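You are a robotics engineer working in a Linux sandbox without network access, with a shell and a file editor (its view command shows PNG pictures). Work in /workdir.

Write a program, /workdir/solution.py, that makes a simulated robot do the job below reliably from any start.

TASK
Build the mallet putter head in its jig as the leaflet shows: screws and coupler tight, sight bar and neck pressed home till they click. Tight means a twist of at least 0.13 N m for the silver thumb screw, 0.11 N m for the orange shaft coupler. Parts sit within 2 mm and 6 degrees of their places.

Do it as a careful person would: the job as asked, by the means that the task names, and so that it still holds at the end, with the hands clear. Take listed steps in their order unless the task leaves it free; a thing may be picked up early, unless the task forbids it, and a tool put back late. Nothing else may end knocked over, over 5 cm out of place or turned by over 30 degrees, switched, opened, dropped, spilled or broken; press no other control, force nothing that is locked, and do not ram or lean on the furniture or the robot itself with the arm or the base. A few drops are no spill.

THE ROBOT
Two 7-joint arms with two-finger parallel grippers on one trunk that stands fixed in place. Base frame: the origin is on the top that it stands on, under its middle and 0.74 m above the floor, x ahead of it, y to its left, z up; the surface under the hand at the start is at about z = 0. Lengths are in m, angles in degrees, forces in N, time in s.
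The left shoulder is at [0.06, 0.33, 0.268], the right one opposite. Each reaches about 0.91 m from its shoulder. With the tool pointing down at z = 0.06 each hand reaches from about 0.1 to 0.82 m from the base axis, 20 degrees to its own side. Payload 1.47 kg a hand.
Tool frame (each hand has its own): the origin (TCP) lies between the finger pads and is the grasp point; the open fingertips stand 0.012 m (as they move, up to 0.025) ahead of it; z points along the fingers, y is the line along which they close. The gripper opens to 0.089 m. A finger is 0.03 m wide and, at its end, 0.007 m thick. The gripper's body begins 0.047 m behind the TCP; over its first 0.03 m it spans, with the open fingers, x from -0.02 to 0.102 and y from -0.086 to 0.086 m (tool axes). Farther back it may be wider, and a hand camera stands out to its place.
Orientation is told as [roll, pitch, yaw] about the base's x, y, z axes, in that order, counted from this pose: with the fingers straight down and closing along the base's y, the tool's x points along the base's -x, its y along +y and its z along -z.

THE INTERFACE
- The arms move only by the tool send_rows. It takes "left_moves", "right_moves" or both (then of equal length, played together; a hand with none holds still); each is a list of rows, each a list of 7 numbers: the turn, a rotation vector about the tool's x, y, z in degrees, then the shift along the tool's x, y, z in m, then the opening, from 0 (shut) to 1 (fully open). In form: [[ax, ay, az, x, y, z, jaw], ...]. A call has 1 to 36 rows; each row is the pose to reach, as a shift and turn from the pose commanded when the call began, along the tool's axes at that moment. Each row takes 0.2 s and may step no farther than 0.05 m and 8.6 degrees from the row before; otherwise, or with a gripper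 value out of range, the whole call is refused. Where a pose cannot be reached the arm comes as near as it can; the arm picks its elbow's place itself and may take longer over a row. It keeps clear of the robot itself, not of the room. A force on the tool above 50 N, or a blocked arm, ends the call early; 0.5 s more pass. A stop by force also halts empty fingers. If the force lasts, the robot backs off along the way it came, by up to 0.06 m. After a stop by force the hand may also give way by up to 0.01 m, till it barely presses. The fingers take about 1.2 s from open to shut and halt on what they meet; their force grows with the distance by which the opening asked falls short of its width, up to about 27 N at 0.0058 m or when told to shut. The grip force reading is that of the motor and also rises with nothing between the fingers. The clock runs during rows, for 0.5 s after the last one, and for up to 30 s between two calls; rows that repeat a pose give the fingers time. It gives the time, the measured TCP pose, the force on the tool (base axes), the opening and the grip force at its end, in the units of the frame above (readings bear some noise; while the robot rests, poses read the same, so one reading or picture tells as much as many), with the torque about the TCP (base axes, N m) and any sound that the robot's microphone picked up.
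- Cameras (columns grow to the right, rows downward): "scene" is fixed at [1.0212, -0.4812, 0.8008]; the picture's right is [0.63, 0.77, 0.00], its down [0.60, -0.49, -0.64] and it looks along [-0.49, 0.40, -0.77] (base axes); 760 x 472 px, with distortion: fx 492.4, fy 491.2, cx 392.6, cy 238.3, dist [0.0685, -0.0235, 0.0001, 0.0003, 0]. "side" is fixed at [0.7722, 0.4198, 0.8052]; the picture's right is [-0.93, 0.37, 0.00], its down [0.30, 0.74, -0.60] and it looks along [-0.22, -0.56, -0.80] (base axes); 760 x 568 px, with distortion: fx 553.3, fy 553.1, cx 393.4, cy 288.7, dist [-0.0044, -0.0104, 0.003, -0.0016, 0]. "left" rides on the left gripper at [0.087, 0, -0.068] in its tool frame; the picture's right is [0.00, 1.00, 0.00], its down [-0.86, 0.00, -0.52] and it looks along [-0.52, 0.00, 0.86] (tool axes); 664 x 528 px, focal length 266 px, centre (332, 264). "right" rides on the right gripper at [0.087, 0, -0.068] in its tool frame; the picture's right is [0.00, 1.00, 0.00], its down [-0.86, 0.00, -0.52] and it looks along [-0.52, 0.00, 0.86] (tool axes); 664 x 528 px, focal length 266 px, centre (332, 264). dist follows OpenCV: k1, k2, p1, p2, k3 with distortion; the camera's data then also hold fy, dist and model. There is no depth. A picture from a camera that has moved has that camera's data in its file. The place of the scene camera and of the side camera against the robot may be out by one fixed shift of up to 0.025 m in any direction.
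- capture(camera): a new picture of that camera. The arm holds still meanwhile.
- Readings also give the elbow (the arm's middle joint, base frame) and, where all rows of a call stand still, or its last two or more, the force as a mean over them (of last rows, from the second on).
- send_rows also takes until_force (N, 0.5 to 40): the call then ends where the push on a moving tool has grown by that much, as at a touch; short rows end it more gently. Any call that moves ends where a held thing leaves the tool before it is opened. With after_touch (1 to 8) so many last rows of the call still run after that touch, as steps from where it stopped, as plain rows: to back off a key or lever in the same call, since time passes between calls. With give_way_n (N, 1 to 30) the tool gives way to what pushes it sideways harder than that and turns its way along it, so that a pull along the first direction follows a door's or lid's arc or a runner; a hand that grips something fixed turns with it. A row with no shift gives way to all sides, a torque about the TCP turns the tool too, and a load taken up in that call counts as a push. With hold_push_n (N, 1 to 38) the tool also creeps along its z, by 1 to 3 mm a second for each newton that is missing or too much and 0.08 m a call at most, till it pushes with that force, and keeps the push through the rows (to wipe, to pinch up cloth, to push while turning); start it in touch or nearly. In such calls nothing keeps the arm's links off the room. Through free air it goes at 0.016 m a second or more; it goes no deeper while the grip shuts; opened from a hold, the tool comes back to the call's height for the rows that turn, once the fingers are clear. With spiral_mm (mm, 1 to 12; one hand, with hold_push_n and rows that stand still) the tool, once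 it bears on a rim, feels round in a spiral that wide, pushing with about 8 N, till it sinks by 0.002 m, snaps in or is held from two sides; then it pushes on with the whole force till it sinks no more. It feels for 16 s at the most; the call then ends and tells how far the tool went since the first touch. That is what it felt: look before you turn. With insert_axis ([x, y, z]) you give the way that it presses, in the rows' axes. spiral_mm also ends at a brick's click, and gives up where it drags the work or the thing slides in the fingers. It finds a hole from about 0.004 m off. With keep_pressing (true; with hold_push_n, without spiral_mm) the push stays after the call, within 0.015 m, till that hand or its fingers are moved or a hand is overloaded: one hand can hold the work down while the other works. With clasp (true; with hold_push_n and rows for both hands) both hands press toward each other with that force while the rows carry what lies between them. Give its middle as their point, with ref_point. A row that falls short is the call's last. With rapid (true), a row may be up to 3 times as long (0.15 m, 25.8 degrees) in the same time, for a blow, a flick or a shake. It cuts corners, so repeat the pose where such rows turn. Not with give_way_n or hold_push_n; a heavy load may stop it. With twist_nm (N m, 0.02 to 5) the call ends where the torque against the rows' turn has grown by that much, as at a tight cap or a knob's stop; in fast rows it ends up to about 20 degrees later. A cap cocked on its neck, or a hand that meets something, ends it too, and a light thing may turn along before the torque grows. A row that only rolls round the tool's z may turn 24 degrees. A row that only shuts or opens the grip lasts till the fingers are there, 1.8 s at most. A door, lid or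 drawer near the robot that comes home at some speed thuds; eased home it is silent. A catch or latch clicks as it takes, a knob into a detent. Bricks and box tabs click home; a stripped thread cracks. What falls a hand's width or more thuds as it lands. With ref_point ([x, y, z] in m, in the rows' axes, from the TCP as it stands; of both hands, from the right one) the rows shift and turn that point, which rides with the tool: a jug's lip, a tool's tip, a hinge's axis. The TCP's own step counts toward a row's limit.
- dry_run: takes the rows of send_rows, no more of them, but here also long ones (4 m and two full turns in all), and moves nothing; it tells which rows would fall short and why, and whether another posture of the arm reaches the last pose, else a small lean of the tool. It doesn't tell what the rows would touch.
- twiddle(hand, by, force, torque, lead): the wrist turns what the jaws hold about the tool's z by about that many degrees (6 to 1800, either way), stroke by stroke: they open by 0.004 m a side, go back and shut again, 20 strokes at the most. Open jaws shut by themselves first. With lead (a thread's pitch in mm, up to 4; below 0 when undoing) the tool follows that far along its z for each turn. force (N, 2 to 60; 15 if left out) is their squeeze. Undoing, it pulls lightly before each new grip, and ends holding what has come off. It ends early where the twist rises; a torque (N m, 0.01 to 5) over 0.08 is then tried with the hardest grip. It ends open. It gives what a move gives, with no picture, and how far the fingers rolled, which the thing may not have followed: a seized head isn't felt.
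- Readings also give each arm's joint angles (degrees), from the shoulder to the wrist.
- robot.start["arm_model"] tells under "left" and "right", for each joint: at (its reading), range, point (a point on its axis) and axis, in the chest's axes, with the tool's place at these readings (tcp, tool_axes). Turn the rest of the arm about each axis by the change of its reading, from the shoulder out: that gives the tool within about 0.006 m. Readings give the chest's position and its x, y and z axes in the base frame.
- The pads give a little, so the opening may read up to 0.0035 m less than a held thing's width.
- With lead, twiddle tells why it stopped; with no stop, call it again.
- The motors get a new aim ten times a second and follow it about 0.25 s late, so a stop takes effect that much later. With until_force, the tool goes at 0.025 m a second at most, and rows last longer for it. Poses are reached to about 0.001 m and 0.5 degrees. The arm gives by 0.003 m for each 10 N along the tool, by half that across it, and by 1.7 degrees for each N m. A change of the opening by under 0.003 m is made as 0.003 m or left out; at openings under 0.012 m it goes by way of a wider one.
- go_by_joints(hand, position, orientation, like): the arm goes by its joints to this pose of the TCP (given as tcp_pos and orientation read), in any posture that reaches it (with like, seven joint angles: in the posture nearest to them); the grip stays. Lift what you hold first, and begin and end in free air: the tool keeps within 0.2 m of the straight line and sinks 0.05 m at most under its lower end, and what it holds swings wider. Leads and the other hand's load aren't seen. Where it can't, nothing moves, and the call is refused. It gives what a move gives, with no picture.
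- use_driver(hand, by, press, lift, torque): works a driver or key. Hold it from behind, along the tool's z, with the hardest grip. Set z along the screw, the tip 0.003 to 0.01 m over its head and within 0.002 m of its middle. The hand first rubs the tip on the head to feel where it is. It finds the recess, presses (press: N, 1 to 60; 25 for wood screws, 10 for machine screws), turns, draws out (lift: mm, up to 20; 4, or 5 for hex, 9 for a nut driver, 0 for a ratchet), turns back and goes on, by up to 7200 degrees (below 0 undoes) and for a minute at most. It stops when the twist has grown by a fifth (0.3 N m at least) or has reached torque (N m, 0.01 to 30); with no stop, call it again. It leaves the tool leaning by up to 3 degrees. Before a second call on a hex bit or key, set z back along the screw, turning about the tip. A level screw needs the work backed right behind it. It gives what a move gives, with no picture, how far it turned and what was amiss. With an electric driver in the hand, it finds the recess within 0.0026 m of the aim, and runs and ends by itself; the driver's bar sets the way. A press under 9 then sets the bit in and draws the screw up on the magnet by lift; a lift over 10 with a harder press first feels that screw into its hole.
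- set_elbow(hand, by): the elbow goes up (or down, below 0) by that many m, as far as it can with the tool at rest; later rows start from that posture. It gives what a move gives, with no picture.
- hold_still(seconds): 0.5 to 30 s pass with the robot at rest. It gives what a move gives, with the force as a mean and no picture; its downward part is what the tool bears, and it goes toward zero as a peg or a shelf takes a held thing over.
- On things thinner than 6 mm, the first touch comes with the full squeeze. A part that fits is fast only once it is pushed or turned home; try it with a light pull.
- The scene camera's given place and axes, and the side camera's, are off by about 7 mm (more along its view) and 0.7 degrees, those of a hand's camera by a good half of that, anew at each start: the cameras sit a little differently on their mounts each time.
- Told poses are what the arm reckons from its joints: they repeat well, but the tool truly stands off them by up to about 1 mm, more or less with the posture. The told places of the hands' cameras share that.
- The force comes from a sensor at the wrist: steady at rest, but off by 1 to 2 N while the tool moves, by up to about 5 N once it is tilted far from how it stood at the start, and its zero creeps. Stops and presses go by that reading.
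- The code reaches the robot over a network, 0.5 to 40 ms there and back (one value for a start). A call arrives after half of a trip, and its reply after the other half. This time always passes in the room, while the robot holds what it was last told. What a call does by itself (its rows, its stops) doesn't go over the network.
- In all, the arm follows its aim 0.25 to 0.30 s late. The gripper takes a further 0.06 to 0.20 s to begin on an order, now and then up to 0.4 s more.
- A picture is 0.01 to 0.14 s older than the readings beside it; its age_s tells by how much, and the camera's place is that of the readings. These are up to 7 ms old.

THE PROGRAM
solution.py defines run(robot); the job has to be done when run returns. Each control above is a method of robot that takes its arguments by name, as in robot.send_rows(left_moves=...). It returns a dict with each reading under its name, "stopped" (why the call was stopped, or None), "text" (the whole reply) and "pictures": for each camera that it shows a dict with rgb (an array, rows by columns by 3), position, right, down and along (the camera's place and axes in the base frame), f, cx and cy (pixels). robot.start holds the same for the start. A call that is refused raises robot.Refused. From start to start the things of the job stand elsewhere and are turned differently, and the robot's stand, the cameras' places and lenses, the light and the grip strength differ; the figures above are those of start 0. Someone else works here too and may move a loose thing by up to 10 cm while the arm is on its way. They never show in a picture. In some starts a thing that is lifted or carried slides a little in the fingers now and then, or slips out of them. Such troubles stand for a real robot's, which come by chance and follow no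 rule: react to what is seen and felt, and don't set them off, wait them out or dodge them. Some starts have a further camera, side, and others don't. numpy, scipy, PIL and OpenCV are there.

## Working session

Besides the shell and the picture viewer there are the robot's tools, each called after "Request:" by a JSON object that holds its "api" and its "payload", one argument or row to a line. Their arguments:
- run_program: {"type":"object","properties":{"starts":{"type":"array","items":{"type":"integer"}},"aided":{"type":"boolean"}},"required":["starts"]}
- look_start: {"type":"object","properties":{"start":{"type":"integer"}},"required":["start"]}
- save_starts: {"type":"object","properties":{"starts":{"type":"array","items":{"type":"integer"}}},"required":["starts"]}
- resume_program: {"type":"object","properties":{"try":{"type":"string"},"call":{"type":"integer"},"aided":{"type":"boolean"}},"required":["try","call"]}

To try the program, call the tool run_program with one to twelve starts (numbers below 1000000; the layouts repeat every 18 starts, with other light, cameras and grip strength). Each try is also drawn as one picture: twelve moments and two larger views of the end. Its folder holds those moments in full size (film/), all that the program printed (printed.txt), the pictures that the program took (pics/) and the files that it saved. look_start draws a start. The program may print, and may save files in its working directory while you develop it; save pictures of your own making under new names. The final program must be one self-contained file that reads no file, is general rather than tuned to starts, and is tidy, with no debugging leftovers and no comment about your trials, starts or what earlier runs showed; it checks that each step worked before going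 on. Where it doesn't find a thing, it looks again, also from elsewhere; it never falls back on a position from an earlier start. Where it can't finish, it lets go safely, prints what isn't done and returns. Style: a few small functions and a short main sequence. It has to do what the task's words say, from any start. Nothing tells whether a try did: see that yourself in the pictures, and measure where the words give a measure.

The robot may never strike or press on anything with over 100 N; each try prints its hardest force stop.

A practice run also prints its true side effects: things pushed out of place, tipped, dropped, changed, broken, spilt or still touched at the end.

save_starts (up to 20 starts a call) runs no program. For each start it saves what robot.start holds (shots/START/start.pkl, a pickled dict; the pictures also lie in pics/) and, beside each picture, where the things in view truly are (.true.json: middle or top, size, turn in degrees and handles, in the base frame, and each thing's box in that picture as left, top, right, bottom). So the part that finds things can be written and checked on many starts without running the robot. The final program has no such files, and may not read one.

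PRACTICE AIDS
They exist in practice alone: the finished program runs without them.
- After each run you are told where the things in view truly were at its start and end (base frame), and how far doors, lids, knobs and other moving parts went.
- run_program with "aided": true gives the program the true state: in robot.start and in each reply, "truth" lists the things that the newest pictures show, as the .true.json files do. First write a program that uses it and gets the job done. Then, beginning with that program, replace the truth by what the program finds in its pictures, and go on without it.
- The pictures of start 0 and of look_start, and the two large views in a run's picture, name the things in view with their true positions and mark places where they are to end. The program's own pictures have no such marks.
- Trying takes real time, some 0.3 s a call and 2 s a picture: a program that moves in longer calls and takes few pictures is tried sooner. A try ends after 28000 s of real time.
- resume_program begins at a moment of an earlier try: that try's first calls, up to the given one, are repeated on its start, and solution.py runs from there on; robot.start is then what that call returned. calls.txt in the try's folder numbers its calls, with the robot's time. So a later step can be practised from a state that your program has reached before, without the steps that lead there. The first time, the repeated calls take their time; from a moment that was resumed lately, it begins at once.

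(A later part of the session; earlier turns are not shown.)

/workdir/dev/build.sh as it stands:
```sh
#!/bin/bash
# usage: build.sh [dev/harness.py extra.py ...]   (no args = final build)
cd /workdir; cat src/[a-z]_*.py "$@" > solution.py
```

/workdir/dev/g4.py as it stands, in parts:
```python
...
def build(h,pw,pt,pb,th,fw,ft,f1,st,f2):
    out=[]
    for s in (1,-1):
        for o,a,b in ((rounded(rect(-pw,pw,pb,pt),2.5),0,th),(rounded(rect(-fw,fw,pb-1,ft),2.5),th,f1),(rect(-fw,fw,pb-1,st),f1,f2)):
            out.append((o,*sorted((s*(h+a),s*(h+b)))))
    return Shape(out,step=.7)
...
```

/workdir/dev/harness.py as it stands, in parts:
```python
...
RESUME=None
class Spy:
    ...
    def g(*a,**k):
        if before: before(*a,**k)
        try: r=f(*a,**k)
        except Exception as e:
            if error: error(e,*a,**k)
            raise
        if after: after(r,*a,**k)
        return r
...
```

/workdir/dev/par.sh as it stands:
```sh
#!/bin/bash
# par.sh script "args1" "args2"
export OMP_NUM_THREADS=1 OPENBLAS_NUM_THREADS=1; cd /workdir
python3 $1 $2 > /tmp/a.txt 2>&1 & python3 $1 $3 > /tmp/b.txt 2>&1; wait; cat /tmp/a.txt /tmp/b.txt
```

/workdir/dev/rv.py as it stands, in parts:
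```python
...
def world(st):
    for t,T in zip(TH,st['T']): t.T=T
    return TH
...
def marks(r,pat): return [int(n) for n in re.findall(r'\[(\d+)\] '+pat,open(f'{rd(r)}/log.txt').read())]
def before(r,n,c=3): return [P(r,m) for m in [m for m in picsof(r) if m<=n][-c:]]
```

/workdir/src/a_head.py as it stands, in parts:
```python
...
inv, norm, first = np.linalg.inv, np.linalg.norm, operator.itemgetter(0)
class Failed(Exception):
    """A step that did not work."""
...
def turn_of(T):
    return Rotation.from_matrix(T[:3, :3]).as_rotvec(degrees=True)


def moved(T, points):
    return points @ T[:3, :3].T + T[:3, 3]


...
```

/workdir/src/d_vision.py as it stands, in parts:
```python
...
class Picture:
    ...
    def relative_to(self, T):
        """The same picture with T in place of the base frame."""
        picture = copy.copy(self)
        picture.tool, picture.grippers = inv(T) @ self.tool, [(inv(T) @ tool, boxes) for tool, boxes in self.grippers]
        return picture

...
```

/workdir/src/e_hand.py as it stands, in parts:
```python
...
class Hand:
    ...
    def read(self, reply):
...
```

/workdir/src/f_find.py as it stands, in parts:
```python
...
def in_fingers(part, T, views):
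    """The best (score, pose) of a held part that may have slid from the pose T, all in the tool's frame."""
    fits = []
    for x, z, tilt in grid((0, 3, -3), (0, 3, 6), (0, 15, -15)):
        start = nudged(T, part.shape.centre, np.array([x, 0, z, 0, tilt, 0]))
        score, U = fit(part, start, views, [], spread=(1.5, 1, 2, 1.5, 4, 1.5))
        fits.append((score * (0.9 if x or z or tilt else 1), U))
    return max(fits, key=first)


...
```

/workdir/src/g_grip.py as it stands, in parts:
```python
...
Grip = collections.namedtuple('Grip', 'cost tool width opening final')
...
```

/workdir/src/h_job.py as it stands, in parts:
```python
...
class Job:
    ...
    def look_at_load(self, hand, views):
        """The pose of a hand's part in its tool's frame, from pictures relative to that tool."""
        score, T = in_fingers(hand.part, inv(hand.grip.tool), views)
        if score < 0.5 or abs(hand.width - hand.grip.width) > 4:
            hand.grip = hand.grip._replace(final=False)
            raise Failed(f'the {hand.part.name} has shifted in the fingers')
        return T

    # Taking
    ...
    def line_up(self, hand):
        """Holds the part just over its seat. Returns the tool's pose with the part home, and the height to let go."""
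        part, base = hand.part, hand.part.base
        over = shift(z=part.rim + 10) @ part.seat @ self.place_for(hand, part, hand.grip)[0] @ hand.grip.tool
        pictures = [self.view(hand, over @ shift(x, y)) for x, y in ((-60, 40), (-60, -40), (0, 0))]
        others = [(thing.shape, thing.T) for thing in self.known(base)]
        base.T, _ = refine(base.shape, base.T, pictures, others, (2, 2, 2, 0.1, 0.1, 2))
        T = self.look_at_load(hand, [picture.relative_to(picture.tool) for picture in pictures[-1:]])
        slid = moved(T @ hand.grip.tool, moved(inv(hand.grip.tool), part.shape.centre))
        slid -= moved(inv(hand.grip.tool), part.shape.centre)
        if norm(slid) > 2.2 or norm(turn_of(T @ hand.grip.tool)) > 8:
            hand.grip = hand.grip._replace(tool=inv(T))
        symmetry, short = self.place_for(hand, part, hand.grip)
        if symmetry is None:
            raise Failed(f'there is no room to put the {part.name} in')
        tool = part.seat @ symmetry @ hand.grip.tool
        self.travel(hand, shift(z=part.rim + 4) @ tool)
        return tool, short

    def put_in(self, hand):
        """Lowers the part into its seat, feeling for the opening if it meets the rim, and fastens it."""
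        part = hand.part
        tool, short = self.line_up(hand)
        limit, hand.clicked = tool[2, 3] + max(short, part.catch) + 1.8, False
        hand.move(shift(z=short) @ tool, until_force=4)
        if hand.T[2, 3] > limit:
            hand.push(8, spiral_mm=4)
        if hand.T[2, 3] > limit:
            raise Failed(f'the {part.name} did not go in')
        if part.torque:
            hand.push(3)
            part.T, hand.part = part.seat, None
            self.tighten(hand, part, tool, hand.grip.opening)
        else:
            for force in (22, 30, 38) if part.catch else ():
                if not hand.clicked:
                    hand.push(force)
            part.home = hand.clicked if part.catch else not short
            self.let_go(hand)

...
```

View /workdir/v/a.png

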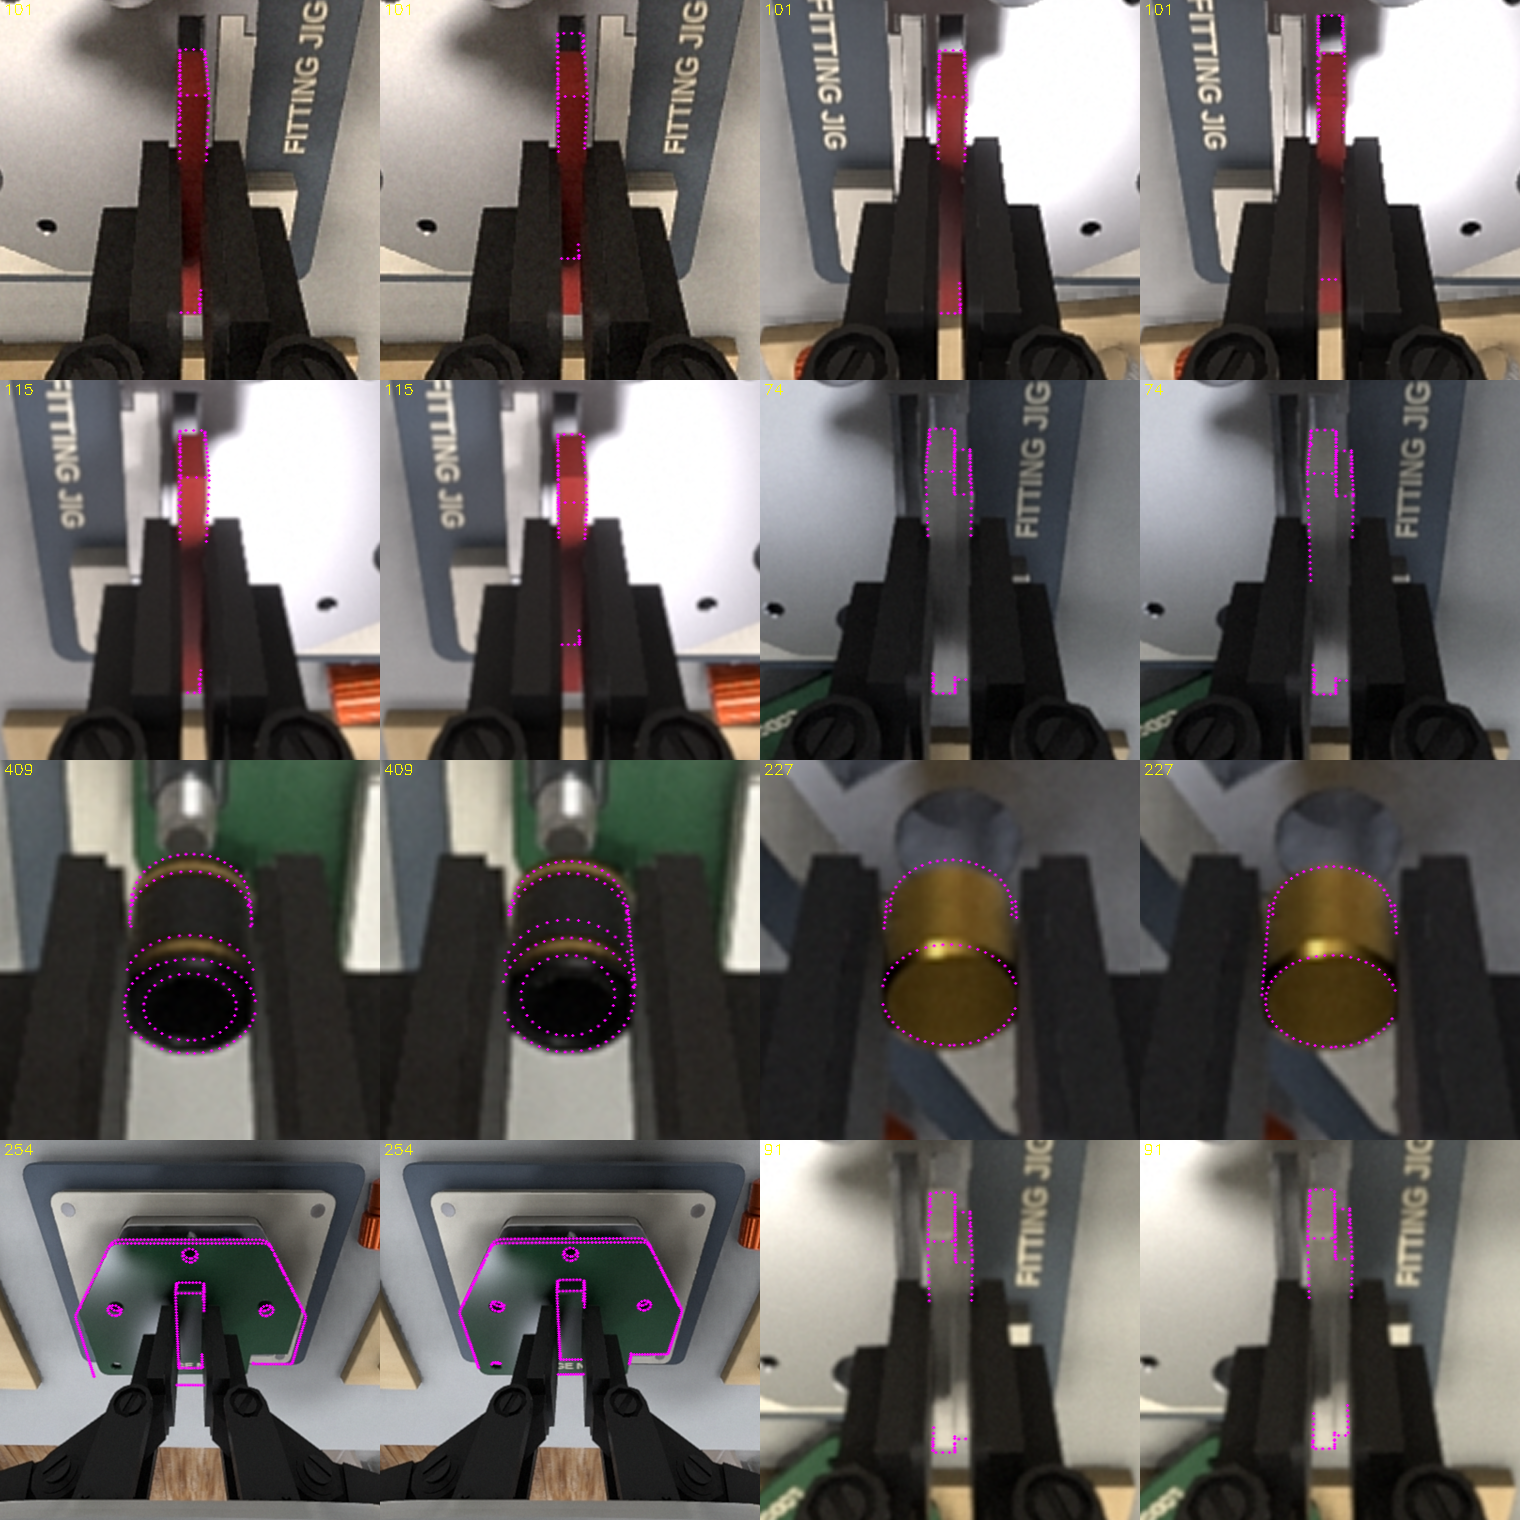

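```bash
cd /workdir; sed -i 's/score \* (0.9 if x or z or tilt else 1)/score * (0.82 if x or z or tilt else 1)/' src/f_find.py; cat > dev/t.py <<'EOF'
exec(open('/workdir/dev/rv.py').read())
import time
for r in sys.argv[1:]:
    r='011_start'+r
    for n in marks(r,'CHECKPOINT lined up'):
        P3=before(r,n,3); p=P3[-1]; st=p.state; th=world(st)
        h=[h for h in st['hands'] if h['part'] is not None][0]; part=th[h['part']]; g=Grip(*h['grip'])
        if part.name=='coupler': continue
        out=f'{r[9:]} {n} {part.name:12s}'; big=0
        for k in (1,2,3):
            s,T=in_fingers(part,inv(g.tool),[p.relative_to(p.tool) for p in P3[-k:]])
            c=moved(inv(g.tool),part.shape.centre); d=moved(T@g.tool,c)-c; t=turn_of(T@g.tool)
            out+=f' | {s:.2f} x{d[0]:5.1f} z{d[2]:5.1f} t{t[1]:5.1f}'; big|=norm(d)>1.3 or norm(t)>4 or s<.7
        if big: print(out)
EOF
timeout 550 dev/par.sh dev/t.py "0 2 3" "5 12 17"
```

```text
0 75 face insert  | 0.77 x -0.1 z -0.2 t  0.9 | 0.77 x -0.2 z  0.4 t -0.3 | 0.65 x -0.6 z -0.9 t-13.7
0 180 gold weight  | 1.35 x -0.1 z  0.1 t  1.1 | 1.30 x -0.1 z  0.1 t  1.2 | 1.44 x -0.5 z  0.5 t  4.6
2 129 blue weight  | 1.43 x  0.1 z  1.6 t  1.5 | 1.39 x -0.3 z  2.1 t  1.9 | 1.49 x -0.8 z  2.6 t  2.0
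2 290 thumb screw  | 1.15 x -0.7 z  0.3 t -0.4 | 1.39 x -1.0 z  0.5 t -0.3 | 1.43 x -1.1 z  0.7 t -0.2
2 423 neck         | 1.06 x  0.2 z -0.8 t -1.6 | 1.17 x  0.5 z -1.2 t -2.0 | 1.17 x  0.3 z -1.0 t -1.8
3 128 blue weight  | 1.51 x -0.2 z  0.7 t  1.9 | 1.49 x -0.3 z  0.9 t  2.2 | 1.50 x -0.7 z  1.3 t  2.2
3 154 blue weight  | 1.39 x  0.2 z  0.4 t -2.2 | 1.34 x -0.4 z  0.8 t  1.4 | 1.33 x -0.8 z  1.2 t  1.3
5 75 face insert  | 0.88 x  0.2 z  0.1 t -1.5 | 0.77 x  0.5 z  0.8 t  0.3 | 0.68 x  0.3 z  0.1 t -1.2
5 160 blue weight  | 1.67 x -0.0 z  0.0 t -4.5 | 1.59 x -0.3 z  0.2 t -5.4 | 1.54 x -0.3 z  0.2 t -5.9
5 347 thumb screw  | 1.11 x  0.1 z  1.1 t -1.3 | 1.20 x -0.6 z  1.8 t -2.7 | 1.16 x -0.7 z  1.9 t -3.0
5 412 neck         | 1.08 x  0.3 z  0.2 t -2.1 | 1.24 x  0.5 z -0.4 t -2.0 | 1.24 x  0.8 z -1.6 t -1.5
12 75 face insert  | 0.35 x -0.1 z -0.3 t  0.3 | 0.40 x  0.2 z -0.4 t -0.3 | 0.41 x  0.4 z -0.6 t  0.0
12 185 blue weight  | 1.58 x  0.1 z  1.7 t  1.1 | 0.95 x -0.4 z  0.4 t -0.0 | 1.09 x -0.7 z  0.9 t  0.6
12 228 gold weight  | 1.17 x -2.9 z  2.4 t  3.0 | 1.23 x -0.4 z -0.3 t -3.4 | 1.26 x -0.2 z -0.5 t -4.2
12 255 crown        | 0.82 x -0.6 z  5.0 t  3.8 | 0.85 x -0.7 z  4.8 t  4.0 | 0.84 x -0.6 z  4.9 t  3.8
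17 92 face insert  | 0.58 x  0.4 z  0.5 t  0.3 | 0.52 x  0.5 z  0.3 t  0.3 | 0.57 x  0.6 z  0.2 t  0.5
17 161 blue weight  | 1.48 x  0.4 z  1.2 t -2.8 | 1.15 x -0.3 z  1.5 t  5.5 | 1.16 x -0.8 z  2.1 t  5.8
17 240 gold weight  | 1.33 x -0.1 z  0.5 t  1.3 | 1.46 x -0.5 z  0.9 t  1.3 | 1.53 x -0.9 z  1.2 t  1.0
```

```bash
cd /workdir; python3 - <<'EOF'
s=open('src/h_job.py').read()
s=s.replace("""        score, T = in_fingers(hand.part, inv(hand.grip.tool), views)
        if score < 0.5 or abs(hand.width - hand.grip.width) > 4:
            hand.grip = hand.grip._replace(final=False)
            raise Failed(f'the {hand.part.name} has shifted in the fingers')
        return T
""","""        if abs(hand.width - hand.grip.width) > 4:
            hand.grip = hand.grip._replace(final=False)
            raise Failed(f'the {hand.part.name} has shifted in the fingers')
        score, T = in_fingers(hand.part, inv(hand.grip.tool), views)
        return T if score > 0.6 else inv(hand.grip.tool)
""")
s=s.replace("""        T = self.look_at_load(hand, [picture.relative_to(picture.tool) for picture in pictures[-1:]])
        slid = moved(T @ hand.grip.tool, moved(inv(hand.grip.tool), part.shape.centre))
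        slid -= moved(inv(hand.grip.tool), part.shape.centre)
        if norm(slid) > 2.2 or norm(turn_of(T @ hand.grip.tool)) > 8:
""","""        T = self.look_at_load(hand, [pictures[-1].relative_to(hand.T)])
        slide = hand.grip.tool @ T
        if norm(moved(slide, part.shape.centre) - part.shape.centre) > 2.2 or norm(turn_of(slide)) > 8:
""")
s=s.replace("""        if hand.T[2, 3] > limit:
            raise Failed(f'the {part.name} did not go in')
""","""        if hand.T[2, 3] > max(limit, tool[2, 3] + part.rim - 7):
            raise Failed(f'the {part.name} did not go in')
""")
s=s.replace("part.home = hand.clicked if part.catch else not short","part.home = hand.clicked if part.catch else not short and hand.T[2, 3] < limit")
open('src/h_job.py','w').write(s)
EOF
dev/build.sh dev/harness.py; python3 -c "import solution"
```

```text
(no output)
```

Request:
{"api": "run_program", "payload": {
  "starts": [0,4,9,12,17,3],
  "aided": true
}}

```text
start 0: the program ran to its end; ended at 1863 s after 696 calls; force stops 0; side effects: pt head was pushed out of place; picture: runs/012_start0/film.png
truly, at the start (base frame, m): gold putter weight middle [0.637, -0.423, 0.017], turned -144.0 degrees; gold putter weight middle [0.597, -0.428, 0.017], turned -12.0 degrees; blue putter weight middle [0.572, -0.28, 0.017], turned 167.0 degrees; blue putter weight middle [0.535, -0.424, 0.017], turned -112.0 degrees; white face insert middle [0.617, -0.274, 0.017], turned 91.0 degrees; red damper strip middle [0.499, -0.451, 0.017], turned -82.0 degrees; green crown plate middle [0.492, -0.19, 0.02], turned 31.0 degrees; black ferrule middle [0.486, 0.22, 0.018], turned -176.0 degrees; silver thumb screw middle [0.624, 0.211, 0.019], turned 130.0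 degrees; silver thumb screw middle [0.532, 0.067, 0.019], turned 38.0 degrees; white sight bar middle [0.576, 0.14, 0.015], turned -86.0 degrees; gray putter neck middle [0.517, 0.165, 0.05], turned 90.0 degrees; orange shaft coupler middle [0.671, 0.238, 0.009], turned 160.0 degrees; putter leaflet middle [0.245, -0.021, 0.133], turned 103.0 degrees; putter weight board middle [0.561, -0.32, 0.008], turned 91.0 degrees; putter neck board middle [0.55, 0.165, 0.012], turned 90.0 degrees
truly, at the end (base frame, m): gold putter weight middle [0.54, -0.109, 0.039], turned -3.0 degrees; gold putter weight middle [0.494, -0.172, 0.019], turned 126.0 degrees; blue putter weight middle [0.542, -0.177, 0.017], turned 2.0 degrees; blue putter weight middle [0.562, -0.151, 0.026], turned -11.0 degrees; white face insert middle [0.497, -0.127, 0.033], turned -126.0 degrees; red damper strip middle [0.506, -0.133, 0.031], turned 54.0 degrees; green crown plate middle [0.529, -0.153, 0.04], turned -126.0 degrees; black ferrule middle [0.486, 0.22, 0.018], turned -176.0 degrees; silver thumb screw middle [0.557, -0.131, 0.049], turned -97.0 degrees; silver thumb screw middle [0.53, 0.069, 0.019], turned 100.0 degrees; white sight bar middle [0.576, 0.14, 0.015], turned -86.0 degrees; gray putter neck middle [0.517, 0.165, 0.05], turned 90.0 degrees; orange shaft coupler middle [0.671, 0.238, 0.009], turned 160.0 degrees; putter weight board middle [0.561, -0.349, 0.008], turned 98.0 degrees; putter neck board middle [0.55, 0.165, 0.012], turned 90.0 degrees; mallet head middle [0.529, -0.148, 0.026], turned -126.0 degrees
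[375] t=1058.9 the thumb screw did not get tight
[394] t=1083.8 the thumb screw slipped out of the fingers
[429] t=1163.8 the thumb screw did not go in
[430] t=1164.8 the thumb screw slipped out of the fingers
[465] t=1233.9 the thumb screw slipped out of the fingers
[500] t=1323.3 the thumb screw did not go in
[501] t=1324.8 the thumb screw slipped out of the fingers
[536] t=1413.2 the thumb screw did not go in
[538] t=1415.8 the thumb screw slipped out of the fingers
[590] t=1557.0 the thumb screw is no longer where it was
[643] t=1701.1 the thumb screw is no longer where it was
[695] t=1856.7 the thumb screw is no longer where it was
Stopped, as the thumb screw is no longer where it was. Not done: thumb screw, thumb screw, sight bar, neck, ferrule, coupler

start 4: the program ran to its end; ended at 1345 s after 963 calls; force stops 0; side effects: none; picture: runs/012_start4/film.png
truly, at the start (base frame, m): gold putter weight middle [0.435, -0.18, 0.008], turned -66.0 degrees; gold putter weight middle [0.631, -0.148, 0.017], turned -93.0 degrees; blue putter weight middle [0.648, -0.18, 0.008], turned 67.0 degrees; blue putter weight middle [0.6, -0.246, 0.017], turned 163.0 degrees; white face insert middle [0.613, -0.081, 0.017], turned 88.0 degrees; red damper strip middle [0.519, -0.246, 0.017], turned -139.0 degrees; green crown plate middle [0.501, 0.001, 0.021], turned -100.0 degrees; black ferrule middle [0.585, 0.379, 0.018], turned 70.0 degrees; silver thumb screw middle [0.566, 0.238, 0.007], turned -124.0 degrees; silver thumb screw middle [0.574, 0.498, 0.007], turned -66.0 degrees; white sight bar middle [0.608, 0.344, 0.015], turned 80.0 degrees; gray putter neck middle [0.537, 0.362, 0.05], turned 80.0 degrees; orange shaft coupler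 middle [0.524, 0.326, 0.019], turned 25.0 degrees; mallet head middle [0.527, 0.14, 0.023], turned 90.0 degrees; putter neck board middle [0.57, 0.356, 0.012], turned 80.0 degrees; putter jig middle [0.53, 0.14, 0.01], turned 90.0 degrees
truly, at the end (base frame, m): gold putter weight middle [0.542, 0.099, 0.023], turned -63.0 degrees; gold putter weight middle [0.543, 0.18, 0.023], turned -92.0 degrees; blue putter weight middle [0.499, 0.157, 0.023], turned 83.0 degrees; blue putter weight middle [0.499, 0.123, 0.023], turned 121.0 degrees; white face insert middle [0.567, 0.14, 0.023], turned 90.0 degrees; red damper strip middle [0.556, 0.139, 0.023], turned -90.0 degrees; green crown plate middle [0.528, 0.139, 0.038], turned 89.0 degrees; black ferrule middle [0.585, 0.379, 0.018], turned 70.0 degrees; silver thumb screw middle [0.566, 0.238, 0.007], turned -124.0 degrees; silver thumb screw middle [0.579, 0.525, 0.007], turned -69.0 degrees; white sight bar middle [0.608, 0.344, 0.015], turned 80.0 degrees; gray putter neck middle [0.537, 0.362, 0.05], turned 80.0 degrees; orange shaft coupler middle [0.524, 0.326, 0.019], turned 25.0 degrees; putter weight board middle [0.555, -0.124, 0.008], turned 88.0 degrees; putter neck board middle [0.57, 0.356, 0.012], turned 80.0 degrees
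[177] t=257.7 the left hand did not get where it was to go
[323] t=463.5 the thumb screw cannot be turned upright
[382] t=546.0 the thumb screw cannot be turned upright
[440] t=625.8 the thumb screw cannot be turned upright
[498] t=706.8 the thumb screw cannot be turned upright
[556] t=785.3 the thumb screw cannot be turned upright
[614] t=865.9 the thumb screw cannot be turned upright
[672] t=944.4 the thumb screw cannot be turned upright
[730] t=1022.5 the thumb screw cannot be turned upright
[788] t=1100.5 the thumb screw cannot be turned upright
[846] t=1180.4 the thumb screw cannot be turned upright
[904] t=1259.2 the thumb screw cannot be turned upright
[962] t=1341.3 the thumb screw cannot be turned upright
Stopped, as the thumb screw cannot be turned upright. Not done: thumb screw, thumb screw, sight bar, neck, ferrule, coupler

start 9: the program ran to its end; ended at 8278 s after 2429 calls; force stops 0; side effects: none; picture: runs/012_start9/film.png
truly, at the start (base frame, m): gold putter weight middle [0.537, -0.461, 0.017], turned 45.0 degrees; gold putter weight middle [0.452, -0.419, 0.017], turned 76.0 degrees; blue putter weight middle [0.487, -0.451, 0.017], turned 141.0 degrees; blue putter weight middle [0.384, -0.377, 0.008], turned -179.0 degrees; white face insert middle [0.591, -0.262, 0.017], turned 103.0 degrees; red damper strip middle [0.532, -0.377, 0.017], turned 81.0 degrees; green crown plate middle [0.453, -0.257, 0.023], turned -2.0 degrees; black ferrule middle [0.472, 0.208, 0.018], turned -87.0 degrees; silver thumb screw middle [0.579, 0.287, 0.014], turned 83.0 degrees; silver thumb screw middle [0.58, 0.221, 0.01], turned 76.0 degrees; white sight bar middle [0.54, 0.16, 0.015], turned 90.0 degrees; gray putter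 neck middle [0.467, 0.165, 0.05], turned 90.0 degrees; orange shaft coupler middle [0.533, 0.276, 0.013], turned 47.0 degrees; putter leaflet middle [0.189, 0.02, 0.133], turned 87.0 degrees; mallet head middle [0.477, -0.06, 0.023], turned 90.0 degrees; putter weight board middle [0.503, -0.329, 0.008], turned 84.0 degrees
truly, at the end (base frame, m): gold putter weight middle [0.492, -0.02, 0.023], turned 54.0 degrees; gold putter weight middle [0.492, -0.101, 0.023], turned 82.0 degrees; blue putter weight middle [0.45, -0.044, 0.023], turned -178.0 degrees; blue putter weight middle [0.449, -0.078, 0.023], turned 143.0 degrees; white face insert middle [0.517, -0.06, 0.023], turned 90.0 degrees; red damper strip middle [0.507, -0.06, 0.023], turned -90.0 degrees; green crown plate middle [0.477, -0.06, 0.037], turned 90.0 degrees; black ferrule middle [0.523, -0.018, 0.078], turned -45.0 degrees; silver thumb screw middle [0.467, -0.096, 0.039], turned 25.0 degrees; silver thumb screw middle [0.468, -0.026, 0.039], turned 85.0 degrees; white sight bar middle [0.474, -0.06, 0.041], turned 90.0 degrees; gray putter neck middle [0.518, -0.018, 0.058], turned 91.0 degrees; orange shaft coupler middle [0.524, -0.018, 0.104], turned -52.0 degrees; putter weight board middle [0.503, -0.329, 0.008], turned 84.0 degrees; putter neck board middle [0.5, 0.165, 0.012], turned 90.0 degrees
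[215] t=304.0 the fingers missed the gold weight
[427] t=1118.5 the thumb screw did not get tight
[801] t=2265.1 the coupler did not get tight
[952] t=2694.8 the coupler did not get tight
[1102] t=3193.5 the coupler did not get tight
[1252] t=3676.9 the coupler did not get tight
[1402] t=4193.0 the coupler did not get tight
[1552] t=4720.1 the coupler did not get tight
[1702] t=5329.8 the coupler did not get tight
[1840] t=5892.8 the coupler did not get tight
[1990] t=6418.2 the coupler did not get tight
[2140] t=7025.7 the coupler did not get tight
[2290] t=7591.0 the coupler did not get tight
[2428] t=8273.8 the coupler did not get tight
Stopped, as the coupler did not get tight. Not done: coupler

start 12: the program ran to its end; ended at 4106 s after 1123 calls; force stops 0; side effects: none; picture: runs/012_start12/film.png
truly, at the start (base frame, m): gold putter weight middle [0.653, -0.185, 0.008], turned 89.0 degrees; gold putter weight middle [0.584, -0.272, 0.017], turned -137.0 degrees; blue putter weight middle [0.454, -0.203, 0.008], turned 88.0 degrees; blue putter weight middle [0.583, -0.308, 0.017], turned -168.0 degrees; white face insert middle [0.606, -0.183, 0.017], turned 88.0 degrees; red damper strip middle [0.467, -0.375, 0.003], turned -175.0 degrees; green crown plate middle [0.507, -0.103, 0.021], turned -148.0 degrees; black ferrule middle [0.645, 0.237, 0.007], turned 91.0 degrees; silver thumb screw middle [0.507, 0.321, 0.019], turned 139.0 degrees; silver thumb screw middle [0.487, 0.206, 0.019], turned -123.0 degrees; white sight bar middle [0.623, 0.307, 0.015], turned 177.0 degrees; gray putter neck middle [0.517, 0.265, 0.05], turned 90.0 degrees; orange shaft coupler middle [0.484, 0.142, 0.009], turned -79.0 degrees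; putter weight board middle [0.548, -0.226, 0.008], turned 88.0 degrees; putter leaflet middle [0.243, 0.059, 0.133], turned 79.0 degrees; mallet head middle [0.527, 0.04, 0.023], turned 90.0 degrees
truly, at the end (base frame, m): gold putter weight middle [0.585, 0.026, 0.031], turned 110.0 degrees; gold putter weight middle [0.511, 0.056, 0.025], turned -96.0 degrees; blue putter weight middle [0.516, 0.008, 0.029], turned -97.0 degrees; blue putter weight middle [0.548, -0.005, 0.032], turned -131.0 degrees; white face insert middle [0.558, 0.063, 0.027], turned 158.0 degrees; red damper strip middle [0.554, 0.054, 0.027], turned 158.0 degrees; green crown plate middle [0.542, 0.028, 0.044], turned 158.0 degrees; black ferrule middle [0.518, 0.09, 0.078], turned 127.0 degrees; silver thumb screw middle [0.57, 0.006, 0.049], turned -162.0 degrees; silver thumb screw middle [0.506, 0.032, 0.044], turned 164.0 degrees; white sight bar middle [0.541, 0.026, 0.047], turned 158.0 degrees; gray putter neck middle [0.517, 0.084, 0.058], turned 159.0 degrees; orange shaft coupler middle [0.517, 0.092, 0.104], turned -56.0 degrees; putter weight board middle [0.548, -0.226, 0.008], turned 88.0 degrees; putter neck board middle [0.55, 0.265, 0.012], turned 90.0 degrees
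[323] t=495.1 the fingers missed the thumb screw
[590] t=1866.7 the thumb screw did not get tight
[923] t=3222.5 the coupler did not get tight
[1025] t=3954.8 the coupler did not get tight
[1033] t=3965.4 the coupler is no longer where it was
[1122] t=4099.3 the coupler cannot be found
Stopped, as the coupler cannot be found. Not done: coupler

start 17: the program ran to its end; ended at 391 s after 237 calls; force stops 0; side effects: none; picture: runs/012_start17/film.png
truly, at the start (base frame, m): gold putter weight middle [0.418, -0.224, 0.017], turned 65.0 degrees; gold putter weight middle [0.618, -0.336, 0.008], turned -101.0 degrees; blue putter weight middle [0.594, -0.146, 0.008], turned -80.0 degrees; blue putter weight middle [0.525, -0.373, 0.008], turned 180.0 degrees; white face insert middle [0.595, -0.228, 0.004], turned 91.0 degrees; red damper strip middle [0.408, -0.361, 0.008], turned -95.0 degrees; green crown plate middle [0.467, -0.122, 0.022], turned -136.0 degrees; black ferrule middle [0.42, 0.175, 0.009], turned -59.0 degrees; silver thumb screw middle [0.578, 0.2, 0.019], turned 142.0 degrees; silver thumb screw middle [0.497, 0.204, 0.019], turned 148.0 degrees; white sight bar middle [0.57, 0.298, 0.015], turned 60.0 degrees; gray putter neck middle [0.475, 0.247, 0.05], turned 93.0 degrees; orange shaft coupler middle [0.548, 0.342, 0.018], turned -154.0 degrees; putter neck board middle [0.509, 0.249, 0.012], turned 93.0 degrees; mallet head middle [0.477, 0.04, 0.023], turned 90.0 degrees; putter jig middle [0.48, 0.04, 0.01], turned 90.0 degrees
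truly, at the end (base frame, m): gold putter weight middle [0.418, -0.224, 0.017], turned 65.0 degrees; gold putter weight middle [0.618, -0.336, 0.008], turned -101.0 degrees; blue putter weight middle [0.594, -0.146, 0.008], turned -80.0 degrees; blue putter weight middle [0.525, -0.373, 0.008], turned 180.0 degrees; white face insert middle [0.515, 0.039, 0.023], turned 89.0 degrees; red damper strip middle [0.505, 0.039, 0.023], turned -90.0 degrees; green crown plate middle [0.467, -0.122, 0.022], turned -136.0 degrees; black ferrule middle [0.42, 0.175, 0.009], turned -59.0 degrees; silver thumb screw middle [0.578, 0.2, 0.019], turned 142.0 degrees; silver thumb screw middle [0.497, 0.204, 0.019], turned 148.0 degrees; white sight bar middle [0.57, 0.298, 0.015], turned 60.0 degrees; gray putter neck middle [0.475, 0.247, 0.05], turned 93.0 degrees; orange shaft coupler middle [0.548, 0.342, 0.018], turned -154.0 degrees; putter weight board middle [0.5, -0.22, 0.008], turned 90.0 degrees; putter neck board middle [0.509, 0.249, 0.012], turned 93.0 degrees
[139] t=230.0 the damper does not go down
[147] t=252.0 the damper is no longer where it was
[236] t=379.9 the damper cannot be found
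Stopped, as the damper cannot be found. Not done: damper, blue weight, blue weight, gold weight, gold weight, crown, thumb screw, thumb screw, sight bar, neck, ferrule, coupler

start 3: the program ran to its end; ended at 7873 s after 2265 calls; force stops 0; side effects: none; picture: runs/012_start3/film.png
truly, at the start (base frame, m): gold putter weight middle [0.456, -0.27, 0.008], turned 36.0 degrees; gold putter weight middle [0.474, -0.341, 0.017], turned 52.0 degrees; blue putter weight middle [0.526, -0.326, 0.017], turned -38.0 degrees; blue putter weight middle [0.676, -0.231, 0.008], turned 59.0 degrees; white face insert middle [0.613, -0.374, 0.008], turned -27.0 degrees; red damper strip middle [0.622, -0.306, 0.017], turned -167.0 degrees; green crown plate middle [0.503, -0.142, 0.023], turned -120.0 degrees; black ferrule middle [0.593, 0.351, 0.018], turned 27.0 degrees; silver thumb screw middle [0.487, 0.172, 0.019], turned -47.0 degrees; silver thumb screw middle [0.619, 0.2, 0.019], turned 102.0 degrees; white sight bar middle [0.493, 0.375, 0.006], turned -82.0 degrees; gray putter neck middle [0.506, 0.246, 0.05], turned 98.0 degrees; orange shaft coupler middle [0.59, 0.159, 0.019], turned 142.0 degrees; putter neck board middle [0.539, 0.251, 0.012], turned 98.0 degrees; putter leaflet middle [0.261, 0.069, 0.133], turned 100.0 degrees; mallet head middle [0.527, 0.04, 0.023], turned 90.0 degrees
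truly, at the end (base frame, m): gold putter weight middle [0.542, 0.08, 0.023], turned 43.0 degrees; gold putter weight middle [0.542, 0.0, 0.023], turned 49.0 degrees; blue putter weight middle [0.499, 0.057, 0.023], turned 0.0 degrees; blue putter weight middle [0.499, 0.023, 0.023], turned 24.0 degrees; white face insert middle [0.566, 0.04, 0.023], turned 89.0 degrees; red damper strip middle [0.556, 0.04, 0.023], turned 89.0 degrees; green crown plate middle [0.527, 0.04, 0.037], turned 89.0 degrees; black ferrule middle [0.574, 0.083, 0.078], turned 17.0 degrees; silver thumb screw middle [0.517, 0.005, 0.039], turned -63.0 degrees; silver thumb screw middle [0.518, 0.075, 0.039], turned 97.0 degrees; white sight bar middle [0.524, 0.04, 0.041], turned -91.0 degrees; gray putter neck middle [0.568, 0.083, 0.058], turned 90.0 degrees; orange shaft coupler middle [0.574, 0.083, 0.104], turned -8.0 degrees; putter weight board middle [0.558, -0.215, 0.008], turned 90.0 degrees; putter neck board middle [0.539, 0.251, 0.012], turned 98.0 degrees
[496] t=1605.7 the thumb screw did not get tight
[672] t=1982.7 the right hand did not get where it was to go
[800] t=2412.1 the coupler did not get tight
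[950] t=2797.3 the coupler did not get tight
[1100] t=3255.8 the coupler did not get tight
[1238] t=3712.0 the coupler did not get tight
[1388] t=4207.7 the coupler did not get tight
[1538] t=4813.8 the coupler did not get tight
[1688] t=5510.6 the coupler did not get tight
[1838] t=6069.7 the coupler did not get tight
[1964] t=6694.8 the coupler did not get tight
[2114] t=7333.8 the coupler did not get tight
[2264] t=7870.2 the coupler did not get tight
Stopped, as the coupler did not get tight. Not done: coupler
```

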